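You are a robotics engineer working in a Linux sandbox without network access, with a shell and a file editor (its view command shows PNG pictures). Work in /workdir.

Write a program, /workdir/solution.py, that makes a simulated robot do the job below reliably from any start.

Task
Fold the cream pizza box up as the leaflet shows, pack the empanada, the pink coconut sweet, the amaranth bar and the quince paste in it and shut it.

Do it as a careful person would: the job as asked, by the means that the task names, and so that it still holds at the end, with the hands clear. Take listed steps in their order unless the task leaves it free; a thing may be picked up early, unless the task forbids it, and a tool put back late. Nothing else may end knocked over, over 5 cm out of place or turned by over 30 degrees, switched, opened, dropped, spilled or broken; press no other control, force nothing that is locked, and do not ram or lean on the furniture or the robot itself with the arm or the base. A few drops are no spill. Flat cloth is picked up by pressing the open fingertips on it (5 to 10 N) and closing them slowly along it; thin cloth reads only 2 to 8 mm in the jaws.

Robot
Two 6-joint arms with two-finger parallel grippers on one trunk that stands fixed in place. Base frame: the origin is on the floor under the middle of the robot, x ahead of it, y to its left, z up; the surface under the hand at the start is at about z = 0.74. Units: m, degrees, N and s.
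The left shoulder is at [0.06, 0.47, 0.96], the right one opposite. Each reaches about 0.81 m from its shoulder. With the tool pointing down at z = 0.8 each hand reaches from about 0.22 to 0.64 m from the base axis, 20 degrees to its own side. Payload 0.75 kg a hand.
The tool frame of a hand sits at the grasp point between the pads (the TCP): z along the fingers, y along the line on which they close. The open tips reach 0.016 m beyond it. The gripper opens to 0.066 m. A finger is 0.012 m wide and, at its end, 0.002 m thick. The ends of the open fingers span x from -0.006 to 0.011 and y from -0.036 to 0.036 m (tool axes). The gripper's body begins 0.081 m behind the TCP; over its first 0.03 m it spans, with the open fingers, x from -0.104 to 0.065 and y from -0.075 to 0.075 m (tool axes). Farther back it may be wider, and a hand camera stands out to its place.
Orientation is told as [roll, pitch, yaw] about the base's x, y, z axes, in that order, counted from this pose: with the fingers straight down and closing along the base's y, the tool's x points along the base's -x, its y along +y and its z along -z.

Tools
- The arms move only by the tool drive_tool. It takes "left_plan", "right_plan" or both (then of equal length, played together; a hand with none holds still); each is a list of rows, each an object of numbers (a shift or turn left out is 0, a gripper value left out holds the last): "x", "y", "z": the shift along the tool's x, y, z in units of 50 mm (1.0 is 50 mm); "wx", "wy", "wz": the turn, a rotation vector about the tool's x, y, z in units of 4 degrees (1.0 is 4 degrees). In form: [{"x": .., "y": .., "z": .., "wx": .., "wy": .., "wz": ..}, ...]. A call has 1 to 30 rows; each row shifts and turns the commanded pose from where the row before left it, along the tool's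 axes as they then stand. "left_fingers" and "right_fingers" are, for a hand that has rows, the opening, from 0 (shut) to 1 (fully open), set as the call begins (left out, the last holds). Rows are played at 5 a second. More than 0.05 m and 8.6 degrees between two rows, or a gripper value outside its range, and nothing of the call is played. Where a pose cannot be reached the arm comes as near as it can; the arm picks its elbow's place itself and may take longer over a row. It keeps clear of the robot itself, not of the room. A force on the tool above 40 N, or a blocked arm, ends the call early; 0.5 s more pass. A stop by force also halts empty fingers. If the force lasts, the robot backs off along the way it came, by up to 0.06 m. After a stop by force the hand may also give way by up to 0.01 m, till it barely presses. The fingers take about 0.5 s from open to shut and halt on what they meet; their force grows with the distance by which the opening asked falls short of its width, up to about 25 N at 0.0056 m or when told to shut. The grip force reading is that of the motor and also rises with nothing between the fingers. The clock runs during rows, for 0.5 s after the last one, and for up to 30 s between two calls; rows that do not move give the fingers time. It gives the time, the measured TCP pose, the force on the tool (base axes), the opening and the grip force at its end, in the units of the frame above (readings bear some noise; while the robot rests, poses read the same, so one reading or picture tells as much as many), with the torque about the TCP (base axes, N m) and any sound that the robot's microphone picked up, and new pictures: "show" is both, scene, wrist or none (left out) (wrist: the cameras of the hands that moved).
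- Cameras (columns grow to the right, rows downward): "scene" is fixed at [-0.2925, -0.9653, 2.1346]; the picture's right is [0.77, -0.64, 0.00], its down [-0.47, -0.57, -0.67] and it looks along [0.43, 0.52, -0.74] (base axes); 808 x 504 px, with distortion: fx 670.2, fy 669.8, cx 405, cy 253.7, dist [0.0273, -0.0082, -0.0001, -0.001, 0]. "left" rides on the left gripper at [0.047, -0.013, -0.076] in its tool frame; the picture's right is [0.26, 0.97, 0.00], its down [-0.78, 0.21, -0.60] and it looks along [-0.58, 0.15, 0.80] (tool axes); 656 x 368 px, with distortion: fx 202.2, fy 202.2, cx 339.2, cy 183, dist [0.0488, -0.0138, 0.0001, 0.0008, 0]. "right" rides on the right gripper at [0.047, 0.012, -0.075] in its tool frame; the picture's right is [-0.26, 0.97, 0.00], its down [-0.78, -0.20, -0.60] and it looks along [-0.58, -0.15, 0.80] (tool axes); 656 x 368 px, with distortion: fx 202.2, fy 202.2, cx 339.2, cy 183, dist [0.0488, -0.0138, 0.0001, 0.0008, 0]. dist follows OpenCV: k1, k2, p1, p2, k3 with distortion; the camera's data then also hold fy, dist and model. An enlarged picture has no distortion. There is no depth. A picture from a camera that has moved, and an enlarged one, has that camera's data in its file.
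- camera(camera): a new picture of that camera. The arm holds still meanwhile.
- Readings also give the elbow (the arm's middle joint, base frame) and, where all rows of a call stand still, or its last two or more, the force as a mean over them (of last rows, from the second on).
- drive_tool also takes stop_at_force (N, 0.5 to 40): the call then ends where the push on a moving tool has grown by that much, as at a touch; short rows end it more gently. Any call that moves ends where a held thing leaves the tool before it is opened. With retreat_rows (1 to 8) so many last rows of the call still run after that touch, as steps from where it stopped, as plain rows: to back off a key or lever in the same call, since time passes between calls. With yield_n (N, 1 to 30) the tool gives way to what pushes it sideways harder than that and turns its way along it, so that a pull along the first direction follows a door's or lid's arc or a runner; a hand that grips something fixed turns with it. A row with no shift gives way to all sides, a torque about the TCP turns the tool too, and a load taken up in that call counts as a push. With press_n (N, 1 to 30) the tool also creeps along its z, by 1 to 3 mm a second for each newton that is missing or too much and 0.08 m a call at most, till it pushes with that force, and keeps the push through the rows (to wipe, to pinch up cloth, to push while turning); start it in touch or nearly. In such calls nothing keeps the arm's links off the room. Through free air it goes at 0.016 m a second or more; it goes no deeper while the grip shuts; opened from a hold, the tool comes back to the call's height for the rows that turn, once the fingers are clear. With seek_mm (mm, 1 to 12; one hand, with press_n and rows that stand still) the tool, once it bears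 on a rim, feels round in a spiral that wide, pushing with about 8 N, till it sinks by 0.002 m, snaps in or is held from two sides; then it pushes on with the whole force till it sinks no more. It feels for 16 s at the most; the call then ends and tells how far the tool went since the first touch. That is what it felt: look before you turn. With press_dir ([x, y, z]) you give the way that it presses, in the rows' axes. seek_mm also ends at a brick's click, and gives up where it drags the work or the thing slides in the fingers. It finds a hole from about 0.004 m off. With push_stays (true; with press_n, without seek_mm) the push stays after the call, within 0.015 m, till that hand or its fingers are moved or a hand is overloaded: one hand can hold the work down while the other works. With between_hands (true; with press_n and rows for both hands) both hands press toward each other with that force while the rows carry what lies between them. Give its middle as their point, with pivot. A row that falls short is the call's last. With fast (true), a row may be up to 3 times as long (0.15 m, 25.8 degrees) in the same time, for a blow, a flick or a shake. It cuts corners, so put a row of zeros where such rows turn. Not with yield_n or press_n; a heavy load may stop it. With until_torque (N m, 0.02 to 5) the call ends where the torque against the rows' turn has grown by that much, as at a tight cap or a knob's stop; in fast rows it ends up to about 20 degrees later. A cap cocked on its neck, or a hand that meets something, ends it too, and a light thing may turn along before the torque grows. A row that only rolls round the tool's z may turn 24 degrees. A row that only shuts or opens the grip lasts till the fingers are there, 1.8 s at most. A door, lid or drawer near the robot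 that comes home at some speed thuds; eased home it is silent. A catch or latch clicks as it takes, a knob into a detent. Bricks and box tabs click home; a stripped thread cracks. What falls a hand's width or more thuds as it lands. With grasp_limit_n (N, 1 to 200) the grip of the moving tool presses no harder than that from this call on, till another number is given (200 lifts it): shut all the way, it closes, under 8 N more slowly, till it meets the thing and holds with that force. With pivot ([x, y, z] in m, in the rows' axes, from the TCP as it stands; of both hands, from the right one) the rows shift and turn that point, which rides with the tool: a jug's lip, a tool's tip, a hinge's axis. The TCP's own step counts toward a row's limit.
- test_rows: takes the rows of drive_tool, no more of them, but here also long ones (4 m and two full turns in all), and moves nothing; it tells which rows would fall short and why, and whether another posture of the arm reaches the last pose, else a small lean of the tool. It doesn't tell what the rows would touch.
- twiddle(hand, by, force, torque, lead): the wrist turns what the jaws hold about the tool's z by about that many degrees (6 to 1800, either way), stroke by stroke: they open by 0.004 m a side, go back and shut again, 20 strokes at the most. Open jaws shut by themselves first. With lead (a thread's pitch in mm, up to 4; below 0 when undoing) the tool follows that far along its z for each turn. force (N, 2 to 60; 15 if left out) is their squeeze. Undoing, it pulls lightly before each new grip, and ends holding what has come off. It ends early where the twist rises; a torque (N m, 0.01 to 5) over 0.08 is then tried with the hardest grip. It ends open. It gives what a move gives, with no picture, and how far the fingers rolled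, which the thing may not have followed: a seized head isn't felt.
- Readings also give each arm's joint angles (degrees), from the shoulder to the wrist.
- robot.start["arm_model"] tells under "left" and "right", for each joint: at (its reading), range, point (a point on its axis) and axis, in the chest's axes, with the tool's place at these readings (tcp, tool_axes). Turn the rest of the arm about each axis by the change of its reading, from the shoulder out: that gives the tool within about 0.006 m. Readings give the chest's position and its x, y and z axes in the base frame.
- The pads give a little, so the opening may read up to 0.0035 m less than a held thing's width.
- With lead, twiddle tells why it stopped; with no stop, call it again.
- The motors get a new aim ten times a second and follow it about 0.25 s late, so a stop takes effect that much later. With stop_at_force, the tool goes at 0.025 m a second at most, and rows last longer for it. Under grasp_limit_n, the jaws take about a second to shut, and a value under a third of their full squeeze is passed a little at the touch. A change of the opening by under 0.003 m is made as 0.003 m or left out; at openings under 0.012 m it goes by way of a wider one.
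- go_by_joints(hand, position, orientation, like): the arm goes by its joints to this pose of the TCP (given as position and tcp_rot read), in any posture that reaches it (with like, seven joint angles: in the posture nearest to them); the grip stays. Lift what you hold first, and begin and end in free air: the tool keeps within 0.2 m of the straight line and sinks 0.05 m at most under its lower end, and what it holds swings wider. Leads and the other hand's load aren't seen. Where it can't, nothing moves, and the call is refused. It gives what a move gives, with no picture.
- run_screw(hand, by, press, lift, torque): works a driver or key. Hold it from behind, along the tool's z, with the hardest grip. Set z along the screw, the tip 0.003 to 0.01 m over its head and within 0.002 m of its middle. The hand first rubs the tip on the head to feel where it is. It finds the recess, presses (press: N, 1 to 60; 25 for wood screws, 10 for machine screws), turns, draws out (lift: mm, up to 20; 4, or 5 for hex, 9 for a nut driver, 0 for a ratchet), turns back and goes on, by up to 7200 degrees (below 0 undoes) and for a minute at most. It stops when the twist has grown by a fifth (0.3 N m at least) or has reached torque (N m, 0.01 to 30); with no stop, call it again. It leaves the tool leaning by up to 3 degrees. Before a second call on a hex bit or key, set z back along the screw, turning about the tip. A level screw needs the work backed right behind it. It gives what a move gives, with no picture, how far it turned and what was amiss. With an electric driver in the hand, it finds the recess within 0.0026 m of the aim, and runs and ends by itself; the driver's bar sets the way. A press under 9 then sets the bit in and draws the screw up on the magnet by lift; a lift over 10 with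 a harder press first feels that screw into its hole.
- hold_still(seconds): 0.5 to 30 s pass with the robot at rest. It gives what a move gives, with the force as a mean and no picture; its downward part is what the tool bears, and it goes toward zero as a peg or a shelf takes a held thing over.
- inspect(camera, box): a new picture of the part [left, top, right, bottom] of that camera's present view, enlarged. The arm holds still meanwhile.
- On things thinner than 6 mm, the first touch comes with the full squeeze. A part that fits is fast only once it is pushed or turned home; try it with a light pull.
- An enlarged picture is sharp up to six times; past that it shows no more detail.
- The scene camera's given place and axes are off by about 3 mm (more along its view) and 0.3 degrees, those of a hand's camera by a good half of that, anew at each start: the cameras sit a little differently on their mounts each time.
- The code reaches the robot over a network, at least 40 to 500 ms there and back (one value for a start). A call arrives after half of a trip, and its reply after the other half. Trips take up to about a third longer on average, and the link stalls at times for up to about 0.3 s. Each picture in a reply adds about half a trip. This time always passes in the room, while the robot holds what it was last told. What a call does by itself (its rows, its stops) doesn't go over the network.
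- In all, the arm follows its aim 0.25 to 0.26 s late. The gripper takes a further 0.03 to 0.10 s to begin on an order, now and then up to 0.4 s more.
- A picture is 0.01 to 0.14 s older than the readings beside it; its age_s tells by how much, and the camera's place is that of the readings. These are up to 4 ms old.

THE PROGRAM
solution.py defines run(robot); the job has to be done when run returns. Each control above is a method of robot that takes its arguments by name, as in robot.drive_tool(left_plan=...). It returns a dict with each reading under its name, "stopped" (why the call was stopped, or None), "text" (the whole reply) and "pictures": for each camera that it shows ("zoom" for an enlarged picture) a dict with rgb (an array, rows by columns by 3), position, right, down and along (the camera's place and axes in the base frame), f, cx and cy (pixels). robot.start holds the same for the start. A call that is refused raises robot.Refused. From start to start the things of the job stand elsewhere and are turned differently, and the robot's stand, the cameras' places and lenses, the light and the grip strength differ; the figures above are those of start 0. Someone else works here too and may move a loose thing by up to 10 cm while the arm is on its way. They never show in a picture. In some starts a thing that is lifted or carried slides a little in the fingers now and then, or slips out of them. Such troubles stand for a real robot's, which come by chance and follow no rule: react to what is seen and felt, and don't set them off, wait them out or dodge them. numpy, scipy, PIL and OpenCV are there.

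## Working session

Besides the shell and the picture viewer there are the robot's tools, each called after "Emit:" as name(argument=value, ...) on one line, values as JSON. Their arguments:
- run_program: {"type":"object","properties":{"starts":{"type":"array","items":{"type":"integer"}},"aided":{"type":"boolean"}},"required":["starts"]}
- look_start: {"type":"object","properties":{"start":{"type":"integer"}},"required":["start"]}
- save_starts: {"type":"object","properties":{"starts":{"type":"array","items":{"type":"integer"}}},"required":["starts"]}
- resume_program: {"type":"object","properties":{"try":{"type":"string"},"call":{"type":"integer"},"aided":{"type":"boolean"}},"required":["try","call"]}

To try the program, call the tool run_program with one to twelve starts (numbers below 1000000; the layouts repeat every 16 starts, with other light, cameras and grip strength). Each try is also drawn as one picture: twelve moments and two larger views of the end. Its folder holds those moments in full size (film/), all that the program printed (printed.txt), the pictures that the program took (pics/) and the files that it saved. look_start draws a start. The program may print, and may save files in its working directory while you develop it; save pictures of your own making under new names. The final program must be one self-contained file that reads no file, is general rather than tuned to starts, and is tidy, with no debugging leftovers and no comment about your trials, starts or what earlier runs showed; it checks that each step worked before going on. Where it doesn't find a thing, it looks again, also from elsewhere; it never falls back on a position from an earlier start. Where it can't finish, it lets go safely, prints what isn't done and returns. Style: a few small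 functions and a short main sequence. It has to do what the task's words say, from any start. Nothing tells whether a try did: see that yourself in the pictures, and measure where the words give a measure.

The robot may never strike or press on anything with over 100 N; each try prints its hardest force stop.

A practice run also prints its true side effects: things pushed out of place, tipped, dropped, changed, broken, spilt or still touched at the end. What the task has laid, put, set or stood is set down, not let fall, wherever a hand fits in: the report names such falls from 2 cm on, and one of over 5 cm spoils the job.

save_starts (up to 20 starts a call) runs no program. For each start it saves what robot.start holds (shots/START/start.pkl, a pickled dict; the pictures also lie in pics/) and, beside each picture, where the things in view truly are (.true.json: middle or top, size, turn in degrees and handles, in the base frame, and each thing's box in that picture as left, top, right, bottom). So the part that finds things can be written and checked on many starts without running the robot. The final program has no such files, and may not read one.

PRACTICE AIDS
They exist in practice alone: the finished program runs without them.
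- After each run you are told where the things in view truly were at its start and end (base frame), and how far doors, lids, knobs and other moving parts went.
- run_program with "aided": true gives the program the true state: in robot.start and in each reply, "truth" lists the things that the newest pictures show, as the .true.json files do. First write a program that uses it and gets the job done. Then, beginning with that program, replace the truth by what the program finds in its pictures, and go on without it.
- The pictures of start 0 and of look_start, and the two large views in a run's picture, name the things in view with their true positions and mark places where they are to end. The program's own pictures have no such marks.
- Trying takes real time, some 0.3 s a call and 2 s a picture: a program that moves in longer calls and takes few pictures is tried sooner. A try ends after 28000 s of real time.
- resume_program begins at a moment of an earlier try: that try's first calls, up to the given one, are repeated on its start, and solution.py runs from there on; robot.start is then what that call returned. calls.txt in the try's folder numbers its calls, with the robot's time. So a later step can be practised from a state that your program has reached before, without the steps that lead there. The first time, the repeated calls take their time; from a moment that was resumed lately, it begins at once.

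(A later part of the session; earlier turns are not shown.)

```bash
cd /workdir; wc -l src/*.py; cat b.sh lg.sh at.sh
```

```text
  100 src/1_base.py
  180 src/2_arm.py
   46 src/3_view.py
  255 src/4_box.py
  115 src/5_look.py
  348 src/6_fold.py
   97 src/8_main.py
  114 src/dev.py
 1255 total
#!/bin/bash
# ./b.sh [dev [extra.py]] -> solution.py
cd /workdir/src; F="$(ls [1-8]_*.py)"; [ -n "$1" ] && F="$F dev.py $2"; cat $F > ../solution.py; python3 -m py_compile ../solution.py; date +%T
#!/bin/bash
cd /workdir; D=$(ls -td runs/*/ | head -1); echo $D; cut -c1-${1:-130} $D/log.txt; grep -A12 Traceback $D/printed.txt | tail -4; ls $D/pics | grep 'zoom.png' | tr '\n' ' '
#!/bin/bash
cd /workdir; for D in $(ls -td runs/*/); do t=$(grep "^MARK $1 " $D/log.txt 2>/dev/null | tail -1 | cut -d' ' -f3); if [ -n "$t" ]; then echo $(basename $D) $(awk -v t=$t '$4=="hold_still" && ($2-t)^2<0.02 {print $1}' $D/calls.txt); break; fi; done
```

```bash
cd /workdir; cat src/1_base.py src/2_arm.py src/3_view.py
```

```text
"""Fold the pizza box as its leaflet shows, pack the four sweets in it and shut it.

Lengths are in mm and angles in degrees. A place on the box is (u, v, z): u across it, v from the
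front wall toward the lid, z up from the table. The hand cameras first calibrate the arms on the flat
blank and then follow the box and its creases with a model of its panels.
"""
import re
from collections import namedtuple
from copy import deepcopy

import cv2
import numpy as np
from scipy.optimize import least_squares
from scipy.spatial.transform import Rotation

X, Y, Z = np.eye(3)
DOWN = np.diag([-1.0, 1.0, -1.0])
TIP = np.array([3.0, 0.0, 16.0])
TABLE = 740.0


class Mishap(Exception):
    """A step did not work out."""


def require(condition, otherwise):
    if not condition:
        raise Mishap(otherwise)


# ---------------------------------------------------------------- poses

def pose(p=(0, 0, 0), R=np.eye(3)):
    T = np.eye(4)
    T[:3, :3], T[:3, 3] = R, p
    return T


def turn(axis, angle=1.0):
    return cv2.Rodrigues(np.radians(np.asarray(axis, float) * angle))[0]


def about(point, axis, angle):
    R = turn(axis, angle)
    return pose(point - R @ point, R)


def rotation(R):
    return np.degrees(Rotation.from_matrix(R).as_rotvec())


def twist(x):
    return pose(x[:3], turn(x[3:6]))


def untwist(T):
    return np.r_[T[:3, 3], rotation(T[:3, :3])]


def inv(T):
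    return pose(-T[:3, :3].T @ T[:3, 3], T[:3, :3].T)


def apply(T, points):
    return np.asarray(points) @ T[:3, :3].T + T[:3, 3]


def blend(A, B, share):
    return A @ twist(share * untwist(inv(A) @ B))


def gap(A, B):
    """Distance and angle between two poses."""
    return np.linalg.norm(untwist(inv(A) @ B).reshape(2, 3), axis=1)


def up(T, height):
    return pose([0, 0, height]) @ T


def on_table(x, y, yaw=0.0):
    return pose([x, y, TABLE], turn(Z, yaw))


def heading(T):
    return np.degrees(np.arctan2(T[1, 0], T[0, 0]))


def cs(angle):
    return np.array([np.cos(np.radians(angle)), np.sin(np.radians(angle))])


def bearing(d):
    return np.degrees(np.arctan2(d[1], d[0]))


def unit(v):
    return v / np.maximum(np.linalg.norm(v, axis=-1, keepdims=True), 1e-9)


# ---------------------------------------------------------------- arms

class Arm:
    """One arm, with its calibration. Poses are where the tool truly is, not where it is read."""

    FRICTION = np.array([0.14, 0.47, 0.47, 0.14, 0.24, 0.15])
    FRICTION_PER_NM = np.array([0, 0.085, 0, 0, 0, 0])
    SAG = np.array([0, -0.1, -0.1, 0, 0, 0])
    SAG_PER_NM = np.array([0, -0.17, -0.05, -0.3, -0.1, 0])
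    GIVE_PER_NM = np.array([0.6, 0.23, 0.25, 1.5, 1.0, 1.5])

    def __init__(self, robot, hand):
        self.robot, self.hand, self.other = robot, hand, None
        self.side = 1 if hand == 'left' else -1
        model, chest = robot.start['arm_model'][hand], np.array(robot.start['chest position'])
        self.used = [i for i, (low, high) in enumerate(model['range']) if high > low]
        self.q0, self.axes = np.array(model['at'])[self.used], unit(np.array(model['axis'])[self.used])
        self.low, self.high = np.array(model['range'])[self.used].T
        self.pivots = 1000 * (np.array(model['point'])[self.used] + chest)
        self.tool = pose(1000 * (model['tcp'] + chest), Rotation.from_matrix(np.array(model['tool_axes']).T).as_matrix())
        self.offsets, self.base, self.mount = np.zeros(6), np.eye(4), np.eye(4)
        self.gains = white_balance(robot.start['pictures'][hand]['rgb'])
        self.read(robot.start)
        self.aim, self.sent, self.way, self.heard = self.q, None, np.zeros(6), ''

    def chain(self, q):
        """The tool's pose, and each joint's place and axis."""
        T, pivots, axes = np.eye(4), [], []
        for pivot, axis, angle in zip(self.pivots, self.axes, q - self.q0):
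            pivots.append(apply(T, pivot))
            axes.append(T[:3, :3] @ axis)
            T = T @ about(pivot, axis, angle)
        return T @ self.tool, np.array(pivots), np.array(axes)

    def fk(self, q):
        return self.chain(q)[0]

    def jacobian(self, q):
        T, pivots, axes = self.chain(q)
        return T, np.vstack([np.cross(axes, T[:3, 3] - pivots).T / 1000, axes.T])

    def ik(self, goal, q):
        for _ in range(40):
            T, J = self.jacobian(q)
            error = np.r_[(goal[:3, 3] - T[:3, 3]) / 1000, np.radians(rotation(goal[:3, :3] @ T[:3, :3].T))]
            if np.abs(error).max() < 1e-6:
                break
            step = np.degrees(np.linalg.solve(J.T @ J + 1e-6 * np.eye(6), J.T @ error))
            q = np.clip(q + step * min(1, 17 / np.abs(step).max()), self.low, self.high)
        return q

    def true(self, q):
        return self.base @ self.fk(q + self.offsets)

    def joints(self, T, near=None):
        """Joint readings for a pose, by default in the usual elbow-up posture."""
        if near is None:
            toward = bearing(T[:2, 3] - self.pivots[1, :2])
            spin = (self.side * (heading(-T) - toward) + 180) % 360 - 180
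            near = np.array([-self.side * toward, 30, 70, 0, 80, spin])
        q = self.ik(inv(self.base) @ T, near + self.offsets) - self.offsets
        require(gap(self.true(q), T)[0] < 1, f'the {self.hand} hand cannot reach there')
        return q

    @property
    def T(self):
        return self.true(self.q)

    @property
    def goal(self):
        return self.true(self.aim)

    def tip(self, finger):
        """Where the tip of the finger on the tool's +y (1) or -y (-1) side is."""
        return apply(self.T, TIP + [0, finger * self.width / 2, 0])

    def read(self, reply):
        get = lambda name: np.array(reply[f'{self.hand}_{name}'])
        T = pose(1000 * get('position'), Rotation.from_euler('xyz', get('tcp_rot'), degrees=True).as_matrix() @ DOWN)
        self.q = self.ik(T, get('joint angles')[self.used])
        self.width = 1000 * float(get('grip_width'))

    def call(self, control, **arguments):
        """Use one of the robot's controls; tell why it was stopped, if it was."""
        try:
            reply = getattr(self.robot, control)(**arguments)
        except self.robot.Refused as refusal:
            self.sent = None
            raise Mishap(f'a move of the {self.hand} hand was refused') from refusal
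        self.read(reply)
        self.other.read(reply)
        self.heard += ' '.join(re.findall('heard.*', reply['text']))
        return reply['stopped'] or ''

    def send(self, T):
        """Set the commanded pose outright."""
        like = np.zeros(7)
        like[self.used] = self.ik(T, self.q)
        angles = Rotation.from_matrix(T[:3, :3] @ DOWN).as_euler('xyz', degrees=True)
        self.sent = None
        for _ in range(4):
            if not self.call('go_by_joints', hand=self.hand, position=(T[:3, 3] / 1000).tolist(),
                             orientation=angles.tolist(), like=like.tolist()):
                self.sent = T
                return
        raise Mishap(f'the {self.hand} hand is blocked')

    def torques(self, q):
        """What the arm's own weight asks of each joint, in N m."""
        T, pivots, axes = self.chain(q)
        centres = np.vstack([(pivots[1:5] + pivots[2:]) / 2, apply(T, [-15, 0, -110])])
        weights = np.outer([0.8, 0.4, 0.4, 0.2, 0.7], -9.81 * Z)
        return np.array([np.cross(centres - pivots[j], weights)[max(j - 1, 0):].sum(0) @ axes[j] for j in range(6)]) / 1000

    def lead(self, q, push):
        """The command that brings the soft joints to q, pushing with a force there."""
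        self.way = np.clip(self.way + (q - self.aim) / 0.06, -1, 1)
        self.aim, torques = q, self.torques(q)
        ahead = self.way * (self.FRICTION + self.FRICTION_PER_NM * np.abs(torques))
        if push is not None:
            J = self.jacobian(q)[1]
            upward = np.linalg.lstsq(J.T, ahead / self.GIVE_PER_NM, rcond=None)[0][2]
            ahead = ahead + self.GIVE_PER_NM * (J[:3].T @ (push - 0.6 * upward * Z))
        return self.fk(q + ahead + self.SAG + self.SAG_PER_NM * torques)

    def move(self, path, step=25, rate=6, grip=None, limit=None, push=None, rest=0):
        """Pass through the poses in rows of at most step mm and rate degrees, then rest for some rows."""
        if self.sent is None:
            self.aim, self.way = self.q, np.zeros(6)
            self.send(self.fk(self.q))
        last, aim, joints = self.goal, self.aim, []
        for goal in path if isinstance(path, list) else [path]:
            count = max(1, int(np.ceil((gap(last, goal) / [step, rate]).max() - 1e-6)))
            for i in range(count):
                aim = self.joints(blend(last, goal, (i + 1) / count), aim)
                joints.append(aim)
            last = goal
        commands = [self.sent]
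        for q in joints:
            T = self.lead(q, push)
            commands.append(blend(commands[-1], T, 1 / max(1, *gap(commands[-1], T) / [48, 8.3])))
        options = {} if grip is None else {f'{self.hand}_fingers': float(np.clip(grip / 66, 0, 1))}
        if limit is not None:
            options['grasp_limit_n'] = limit
        self.play(commands[1:] + commands[-1:] * rest, options)

    def play(self, commands, options):
        while commands:
            batch = commands[:30]
            steps = [untwist(inv(A) @ B) / [50, 50, 50, 4, 4, 4] for A, B in zip([self.sent] + batch, batch)]
            rows = [dict(zip(('x', 'y', 'z', 'wx', 'wy', 'wz'), step.tolist())) for step in steps]
            stopped = self.call('drive_tool', **{f'{self.hand}_plan': rows}, **options)
            self.sent = batch[-1]
            if 'left the tool' in stopped:
                row = re.search(r'row (\d+)', stopped)
                batch = batch[:max(int(row[1]), 1)] if row else batch
                self.send(batch[-1])
            elif stopped:
                self.sent = None
                raise Mishap(f'the {self.hand} hand met something')
            commands = commands[len(batch):]

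    def travel(self, T, height=120, **options):
        """Rise till the tool is that high over the table, cross over and come down to T."""
        start, end = (up(P, max(TABLE + height - P[2, 3], 0)) for P in (self.goal, T))
        first = self.joints(start, self.aim)
        last = self.joints(end)
        if start[2, 3] > self.goal[2, 3] + 1 and options:
            self.move(start)
        count = int(np.ceil(max(np.abs(last - first).max() / 10, 1)))
        self.move([self.true(q) for q in np.linspace(first, last, count + 1)] + [T], step=30, rate=7, **options)

    def wait(self, seconds):
        self.call('hold_still', seconds=seconds)

    def view(self):
        picture = self.robot.camera(camera=self.hand)['pictures'][self.hand]
        return View(picture, self.gains, self.T @ inv(self.fk(self.q)), self.mount)


# ---------------------------------------------------------------- pictures

WOOD = np.array([1.0, 0.77, 0.585])


def white_balance(rgb):
    """Gains that give the wooden table its standard colour."""
    r, g, b = rgb.astype(float).transpose(2, 0, 1)
    wood = (r > 90) & (r < 245) & (g > 0.62 * r) & (b < 0.7 * r)
    return WOOD / np.median(rgb[wood] / r[wood, None], axis=0) if wood.sum() > 500 else np.ones(3)


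class View:
    """A picture, with its camera's corrected pose and a measure of how much each pixel looks like card."""

    def __init__(self, picture, gains, correction=np.eye(4), mount=np.eye(4)):
        axes = Rotation.from_matrix(np.array([picture[k] for k in ('right', 'down', 'along')]).T).as_matrix()
        self.read = pose(1000 * np.array(picture['position']), axes)
        self.T = correction @ self.read @ mount
        self.focal = np.array([picture['f'], picture.get('fy', picture['f'])])
        self.centre = np.array([picture['cx'], picture['cy']])
        self.distortion = picture.get('dist', np.zeros(5))
        self.rgb = cv2.GaussianBlur((picture['rgb'] * gains).astype(np.float32), (0, 0), 0.6)
        red, blue = self.rgb[..., 0], self.rgb[..., 2]
        self.card = blue - 0.5 * red
        self.light = cv2.GaussianBlur(red, (0, 0), 4) + 20
        robot = (red < np.where(blue > 0.72 * red, 0.42, 0.3) * np.percentile(red, 95)).astype(np.uint8)
        robot = cv2.morphologyEx(robot, cv2.MORPH_OPEN, np.ones((5, 5)))
        self.clear = 1 - cv2.dilate(robot, np.ones((7, 7))).astype(np.float32)

    def project(self, points):
        local = apply(inv(self.T), points)
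        x, y = np.moveaxis(local[..., :2] / np.maximum(local[..., 2:], 1), -1, 0)
        k1, k2, p1, p2 = self.distortion[:4]
        r = np.minimum(x * x + y * y, 4.5)
        scale = 1 + k1 * r + k2 * r * r
        x, y = x * scale + 2 * p1 * x * y + p2 * (r + 2 * x * x), y * scale + 2 * p2 * x * y + p1 * (r + 2 * y * y)
        return np.stack([x, y], -1) * self.focal + self.centre

    @staticmethod
    def sample(image, pixels):
        flat = np.clip(pixels, -9, 9999).reshape(-1, pixels.shape[-2], 2).astype(np.float32)
        values = cv2.remap(image, flat, None, cv2.INTER_LINEAR) if len(flat) else np.zeros(0)
        return values.reshape(pixels.shape[:-1] + image.shape[2:])
```

```bash
cd /workdir; cat src/4_box.py
```

```text
# ---------------------------------------------------------------- the box

def mirrored(half):
    return half + [(-u, v) for u, v in reversed(half)]


def list_panels():
    """Each panel of the flat blank: its parent, a point on its crease, its outward bearing and its outline."""
    panels = {
        'floor': (None, (0, 0), 0, mirrored([(81.5, -86.5), (81.5, 86.7)])),
        'front wall': ('floor', (0, -86.5), -90, mirrored([(82.6, -135.6), (82.6, -86.5)])),
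        'wall top': ('front wall', (0, -135.6), -90, mirrored([(78.7, -142.4), (78.7, -135.6)])),
        'inner wall': ('wall top', (0, -142.4), -90, mirrored(
            [(28, -190.8), (28, -193.8), (61, -193.8), (61, -190.8), (75.5, -190.8), (78.7, -142.4)])),
        'back wall': ('floor', (0, 86.7), 90, mirrored([(81.5, 86.7), (81.5, 135.6)])),
        'lid': ('back wall', (0, 135.6), 90, mirrored([(77.3, 135.6), (77.3, 299)])),
        'flap': ('lid', (0, 299), 90, mirrored([(72.3, 299), (60.9, 339.2)])),
    }
    for name, s in (('left', -1), ('right', 1)):
        out, side = 90 - 90 * s, f'{name} side'
        placed = lambda outline: [(s * u, v) for u, v in outline[::s]]
        panels[side] = ('floor', (s * 81.5, 0), out, placed([(81.5, -83.2), (130.7, -83.2), (130.7, 83.2), (81.5, 83.2)]))
        panels[f'{name} front ear'] = (side, (s * 106, -83.2), -90, placed(
            [(84.5, -83.2), (84.5, -144.2), (118.6, -144.2), (128.7, -123.5), (128.7, -83.2)]))
        panels[f'{name} back ear'] = (side, (s * 106, 83.2), 90, placed(
            [(84.5, 83.2), (128.7, 83.2), (128.7, 119), (118.6, 138.6), (84.5, 138.6)]))
        panels[f'{name} wing'] = ('lid', (s * 77.3, 217), out, placed(
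            [(77.3, 140.2), (88, 143.8), (98, 152.2), (109, 168), (118, 186), (118, 275), (77.3, 291.5)]))
    return panels


PANELS = list_panels()
NAMES = list(PANELS)
PARENTS = [NAMES.index(parent) if parent else -1 for parent, *_ in PANELS.values()]
CREASES = [(np.r_[point, 1.5], np.cross(np.r_[cs(out), 0], Z)) for _, point, out, _ in PANELS.values()]


def draw_blank():
    blank = np.full((1400, 1400), -1, np.int16)
    for i, (*_, outline) in enumerate(PANELS.values()):
        cv2.fillPoly(blank, [np.round(2 * np.array(outline) + 700).astype(np.int32)], i)
    return blank


BLANK = draw_blank()


def panel_at(points):
    """Which panel holds these points of the flat blank; -1 for none."""
    cells = np.clip(np.round(2 * points[..., :2] + 700), 0, 1399).astype(int)
    return BLANK[cells[..., 1], cells[..., 0]]


def list_edges():
    """Short pieces of the outlines: panel, middle, half the piece, outward normal, and the crease it lies on or 0."""
    edges = []
    for i, (*_, outline) in enumerate(PANELS.values()):
        corners = np.c_[outline, np.full(len(outline), 1.5)]
        for a, b in zip(corners, np.roll(corners, -1, axis=0)):
            count, out = round(np.linalg.norm(b - a) / 11), np.cross(unit(b - a), Z)
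            for k in range(count):
                middle = a + (b - a) * (k + 0.5) / count
                j = panel_at(middle + 1.2 * out)
                crease = max(i, j) if j >= 0 and PARENTS[max(i, j)] == min(i, j) else 0
                edges.append((i, middle, (b - a) / count / 2, out, crease))
    return [np.array(column) for column in zip(*edges)]


EDGES = list_edges()


OFFSETS = np.arange(-40, 40.1, 0.5)
Fit = namedtuple('Fit', 'score found spread support')


class Box:
    """What is believed about the box: its pose, each crease's angle, the doubt about that angle,
    and its slack, by which it may change between two looks."""

    def __init__(self, T):
        self.T, self.angles = T, np.zeros(len(NAMES))
        self.doubts, self.slacks = np.full(len(NAMES), 0.3), np.zeros(len(NAMES))

    def __getitem__(self, name):
        return self.angles[NAMES.index(name)]

    def copy(self):
        return deepcopy(self)

    def adopt(self, other):
        self.T, self.angles, self.doubts = on_table(*other.T[:2, 3], heading(other.T)), other.angles, other.doubts

    def expect(self, name, angle=None, doubt=10, slack=2):
        i = NAMES.index(name)
        self.angles[i], self.doubts[i], self.slacks[i] = self.angles[i] if angle is None else angle, doubt, slack

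    def frames(self):
        """For each panel, the pose that takes its points from the flat blank to where they are."""
        frames = [self.T]
        for parent, crease, angle in zip(PARENTS[1:], CREASES[1:], self.angles[1:]):
            frames.append(frames[parent] @ about(*crease, angle))
        return np.array(frames)

    def depths(self, eye, rays):
        """How far each ray from the eye goes till it meets each panel."""
        depths = []
        for i, frame in enumerate(self.frames()):
            start, along = apply(inv(frame), eye), rays @ frame[:3, :3]
            depth = (1.5 - start[2]) / np.where(np.abs(along[:, 2]) < 1e-6, 1e-6, along[:, 2])
            depths.append(np.where((depth > 0) & (panel_at(start + depth[:, None] * along) == i), depth, np.inf))
        return np.array(depths).T

    def outline(self, eye):
        """The pieces of edge seen from the eye: panel, middle, half the piece, outward direction, and
        whether card gives way to something else there (1), the reverse (-1), or only the shade changes (0)."""
        panel, middle, half, out, crease = EDGES
        frames = self.frames()[panel]
        half, out = (np.einsum('nij,nj->ni', frames[:, :3, :3], v) for v in (half, out))
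        middle = np.einsum('nij,nj->ni', frames[:, :3, :3], middle) + frames[:, :3, 3]
        ray = unit(middle - eye)
        slant = -(ray * frames[:, :3, 2]).sum(1)
        facing = np.sign(slant)[:, None] * frames[:, :3, 2]
        cut = (crease == 0) & ((ray * out).sum(1) < -0.25)
        across = unit(np.cross(half, ray))
        across *= np.sign((across * (out - cut[:, None] * facing)).sum(1))[:, None]
        inset = np.where((crease > 0) & (slant > 0), 1.5 * np.tan(np.radians(self.angles[crease].clip(0, 110)) / 2), 0)
        near = middle + 1.5 * facing - inset[:, None] * out
        others = np.arange(len(NAMES)) != panel[:, None]
        front = np.where(others, self.depths(eye, unit(near - eye)), np.inf).min(1)
        seen = front > np.linalg.norm(near - eye, axis=1) - 1
        backed = np.isfinite(np.where(others, self.depths(eye, unit(middle + 3.5 * across - eye)), np.inf).min(1))
        faces = seen & (cut | (np.abs(slant) > 0.15)) & ((crease == 0) | (self.angles[crease] > 35))
        rims = seen & cut & backed & (self.angles[panel] > 10)
        kind = np.where(cut | ~backed, 1, 0)
        return [np.concatenate([a[faces], b[rims]]) for a, b in zip(
            (panel, near, half, across, kind), (panel, middle - 1.5 * facing, half, across, -kind))]

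    def motions(self, panel, points):
        """How points on the panels move per mm or degree of the pose and of each crease."""
        frames, motions = self.frames(), np.zeros((len(panel), 6 + len(NAMES), 3))
        motions[:, :3] = self.T[:3, :3].T
        motions[:, 3:6] = np.radians(np.cross(self.T[:3, :3].T, (points - self.T[:3, 3])[:, None]))
        while panel.any():
            for i in set(panel) - {0}:
                pivot, axis = apply(frames[i], CREASES[i][0]), frames[i][:3, :3] @ CREASES[i][1]
                motions[panel == i, 6 + i] = np.radians(np.cross(axis, points[panel == i] - pivot))
            panel = np.take(PARENTS, panel).clip(0)
        return motions

    def evidence(self, view):
        """For each piece of edge in view: the log odds of its lying at each offset across itself, how the
        offset changes with the pose and the angles, its panel and its kind."""
        pieces = self.outline(view.T[:3, 3])
        pixel = view.project(pieces[1])
        along = view.project(pieces[1] + pieces[2]) - pixel
        keep = (np.abs(pixel / view.rgb.shape[1::-1] - 0.5) < 0.53).all(1) & (np.linalg.norm(along, axis=1) > 1.2)
        keep &= apply(inv(view.T), pieces[1])[:, 2] > 25
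        panel, middle, _, across, kind, pixel, along = (a[keep] for a in (*pieces, pixel, along))
        normal = unit(along[:, ::-1] * [1, -1])
        normal *= np.sign(((view.project(middle + across) - pixel) * normal).sum(1))[:, None]
        spots = (pixel[:, None, None] + np.linspace(-0.8, 0.8, 5)[:, None, None] * along[:, None, None]
                 + OFFSETS[:, None] * normal[:, None, None])
        reach = 1.1 * normal[:, None, None]
        step = (view.sample(view.card, spots - reach) - view.sample(view.card, spots + reach)).mean(1)
        step /= view.sample(view.light, spots).mean(1) + 1
        step = np.where(kind[:, None] == 0, 0.6 * np.abs(step), kind[:, None] * step)
        odds = np.log(0.4 + (np.maximum(step, 0) / 0.045) ** 2) * np.where(kind == 0, 0.4, 1)[:, None]
        odds *= view.sample(view.clear, spots).min(1) > 0.99
        moved = view.project(middle[:, None] + 0.1 * self.motions(panel, middle)) - pixel[:, None]
        return odds, (moved * normal[:, None]).sum(2) / 0.1, panel, kind

    def track(self, views, play, blurs=(1, 0.4, 0.1)):
        """Fit the pose, which may be off by play (three shifts, three turns), and the angles to pictures."""
        doubts, change = np.r_[play, self.doubts], np.zeros(6 + len(NAMES))
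        for blur in blurs:
            odds, slopes, panel, kind = (np.concatenate(a) for a in zip(*[self.evidence(view) for view in views]))
            if len(odds) < 8:
                return Fit(-99, 0, np.diag(np.square(play)), np.zeros(len(NAMES)))
            step = scan(odds, slopes, -change, doubts, blur)
            step, weights, information = polish(odds, slopes, -change, doubts, blur, step)
            self.T, self.angles, change = self.T @ twist(step), self.angles + step[6:], change + step
        spread, at = np.linalg.inv(information), odds[np.arange(len(odds)), cell(slopes @ step)]
        self.doubts = np.sqrt(np.diag(spread))[6:]
        counted = (at != 0) & (kind != 0)
        hits, pieces = (np.bincount(panel[counted], w[counted], len(NAMES)) for w in (weights > 0.25, np.ones(len(at))))
        score = rate(odds, slopes, step[None], np.ones(len(odds)))[0] - surprise(change, doubts)
        return Fit(score, hits.sum() / (pieces.sum() + 4), spread[:6, :6], hits / (pieces + 2))

    def search(self, view, reach, turns):
        """Move to where the box's silhouette best fits the card seen on the table."""
        def grid(half):
            steps = np.arange(-half, half + 1, 4.0)
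            return np.stack([*np.meshgrid(steps, steps), np.zeros((len(steps),) * 2)], -1)

        eye, size = view.T[:3, 3], 400
        ground = grid(size) + self.T[:3, 3]
        shape = np.isfinite(self.depths(eye, unit(ground.reshape(-1, 3) - eye))).any(1).reshape(ground.shape[:2])
        around = cv2.dilate(shape.astype(np.uint8), np.ones((13, 13))) - shape
        template = (shape / shape.sum() - around / around.sum()).astype(np.float32)
        like_card = np.clip((view.card / view.light - 0.17) / 0.08, -1, 1) * view.clear
        ground = grid(size + reach) + self.T[:3, 3]
        table = view.sample(like_card, view.project(ground)) * (apply(inv(view.T), ground)[..., 2] > 25)
        fits = []
        for yaw in range(-turns, turns + 1, 3):
            turned = cv2.warpAffine(template, cv2.getRotationMatrix2D((size / 4, size / 4), -yaw, 1), template.shape)
            _, best, _, cell = cv2.minMaxLoc(cv2.matchTemplate(table, turned, cv2.TM_CCORR))
            fits.append((best, yaw, *(self.T[:2, 3] + 4 * np.array(cell) - reach)))
        _, yaw, x, y = max(fits)
        self.T = on_table(x, y, heading(self.T) + yaw)


def cell(offsets):
    return np.clip(np.round((offsets - OFFSETS[0]) * 2), 0, len(OFFSETS) - 1).astype(int)


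def surprise(change, doubts):
    return 3 * np.log1p((change / doubts) ** 2 / 5).sum(-1)


def rate(odds, slopes, trials, widths):
    """How well trial changes of state lay the edges where the picture has them, each edge blurred by a width."""
    rows, levels = np.arange(len(odds)), 0.9 * 1.5 ** np.arange(7)
    blurred = np.array([cv2.GaussianBlur(np.exp(odds), (0, 1), 2 * level) for level in levels])
    table = np.log(blurred[np.abs(np.log(widths[:, None] / levels)).argmin(1), rows]).clip(None, 2.2)
    table[:, [0, -1]] = 0
    return 0.5 * table[rows, cell(trials @ slopes.T)].sum(1)


def scan(odds, slopes, prior, doubts, blur):
    """Try out places on the table, then each crease's angle in turn, allowing for what is not settled yet."""
    change, loose = np.zeros(len(doubts)), doubts * blur
    creases = [[i] for i in range(6, len(doubts)) if np.abs(slopes[:, i] * doubts[i]).max() > 1]
    for group in [[0, 1, 5]] + creases:
        grid = np.stack(np.meshgrid(*[np.linspace(-3, 3, 91 if len(group) == 1 else 21)] * len(group)), -1)
        trials = np.tile(change, (grid.size // len(group), 1))
        trials[:, group] += grid.reshape(-1, len(group)) * doubts[group] * max(blur, 0.4)
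        loose[group] *= 0.12
        widths = np.sqrt(((slopes * loose) ** 2).sum(1) + 0.8)
        change = trials[(rate(odds, slopes, trials, widths) - surprise(trials - prior, doubts)).argmax()]
    return change


def polish(odds, slopes, prior, doubts, blur, change):
    """Settle all of the state together on the nearest edges. Also gives each edge's weight and the information."""
    tilt = np.linalg.norm((slopes * doubts * blur)[:, 2:5], axis=1)
    for share in (1, 0.7, 0.5, 0.3, 0.2, 0.1, 0, 0):
        width, miss = (1 + share * (1.5 + tilt))[:, None], OFFSETS - (slopes @ change)[:, None]
        belief = (np.exp(odds) - 1.2).clip(0, 400) * np.exp(-0.5 * (miss / width) ** 2) / (5 * width)
        belief /= belief.sum(1, keepdims=True) + 1.5
        information = slopes.T @ (slopes * belief.sum(1)[:, None]) / 2 + np.diag(doubts ** -2.0)
        pull = slopes.T @ (belief * miss).sum(1) / 2 + (prior - change) / doubts ** 2
        change = change + np.linalg.solve(information, pull)
    return change, belief.sum(1), information
```

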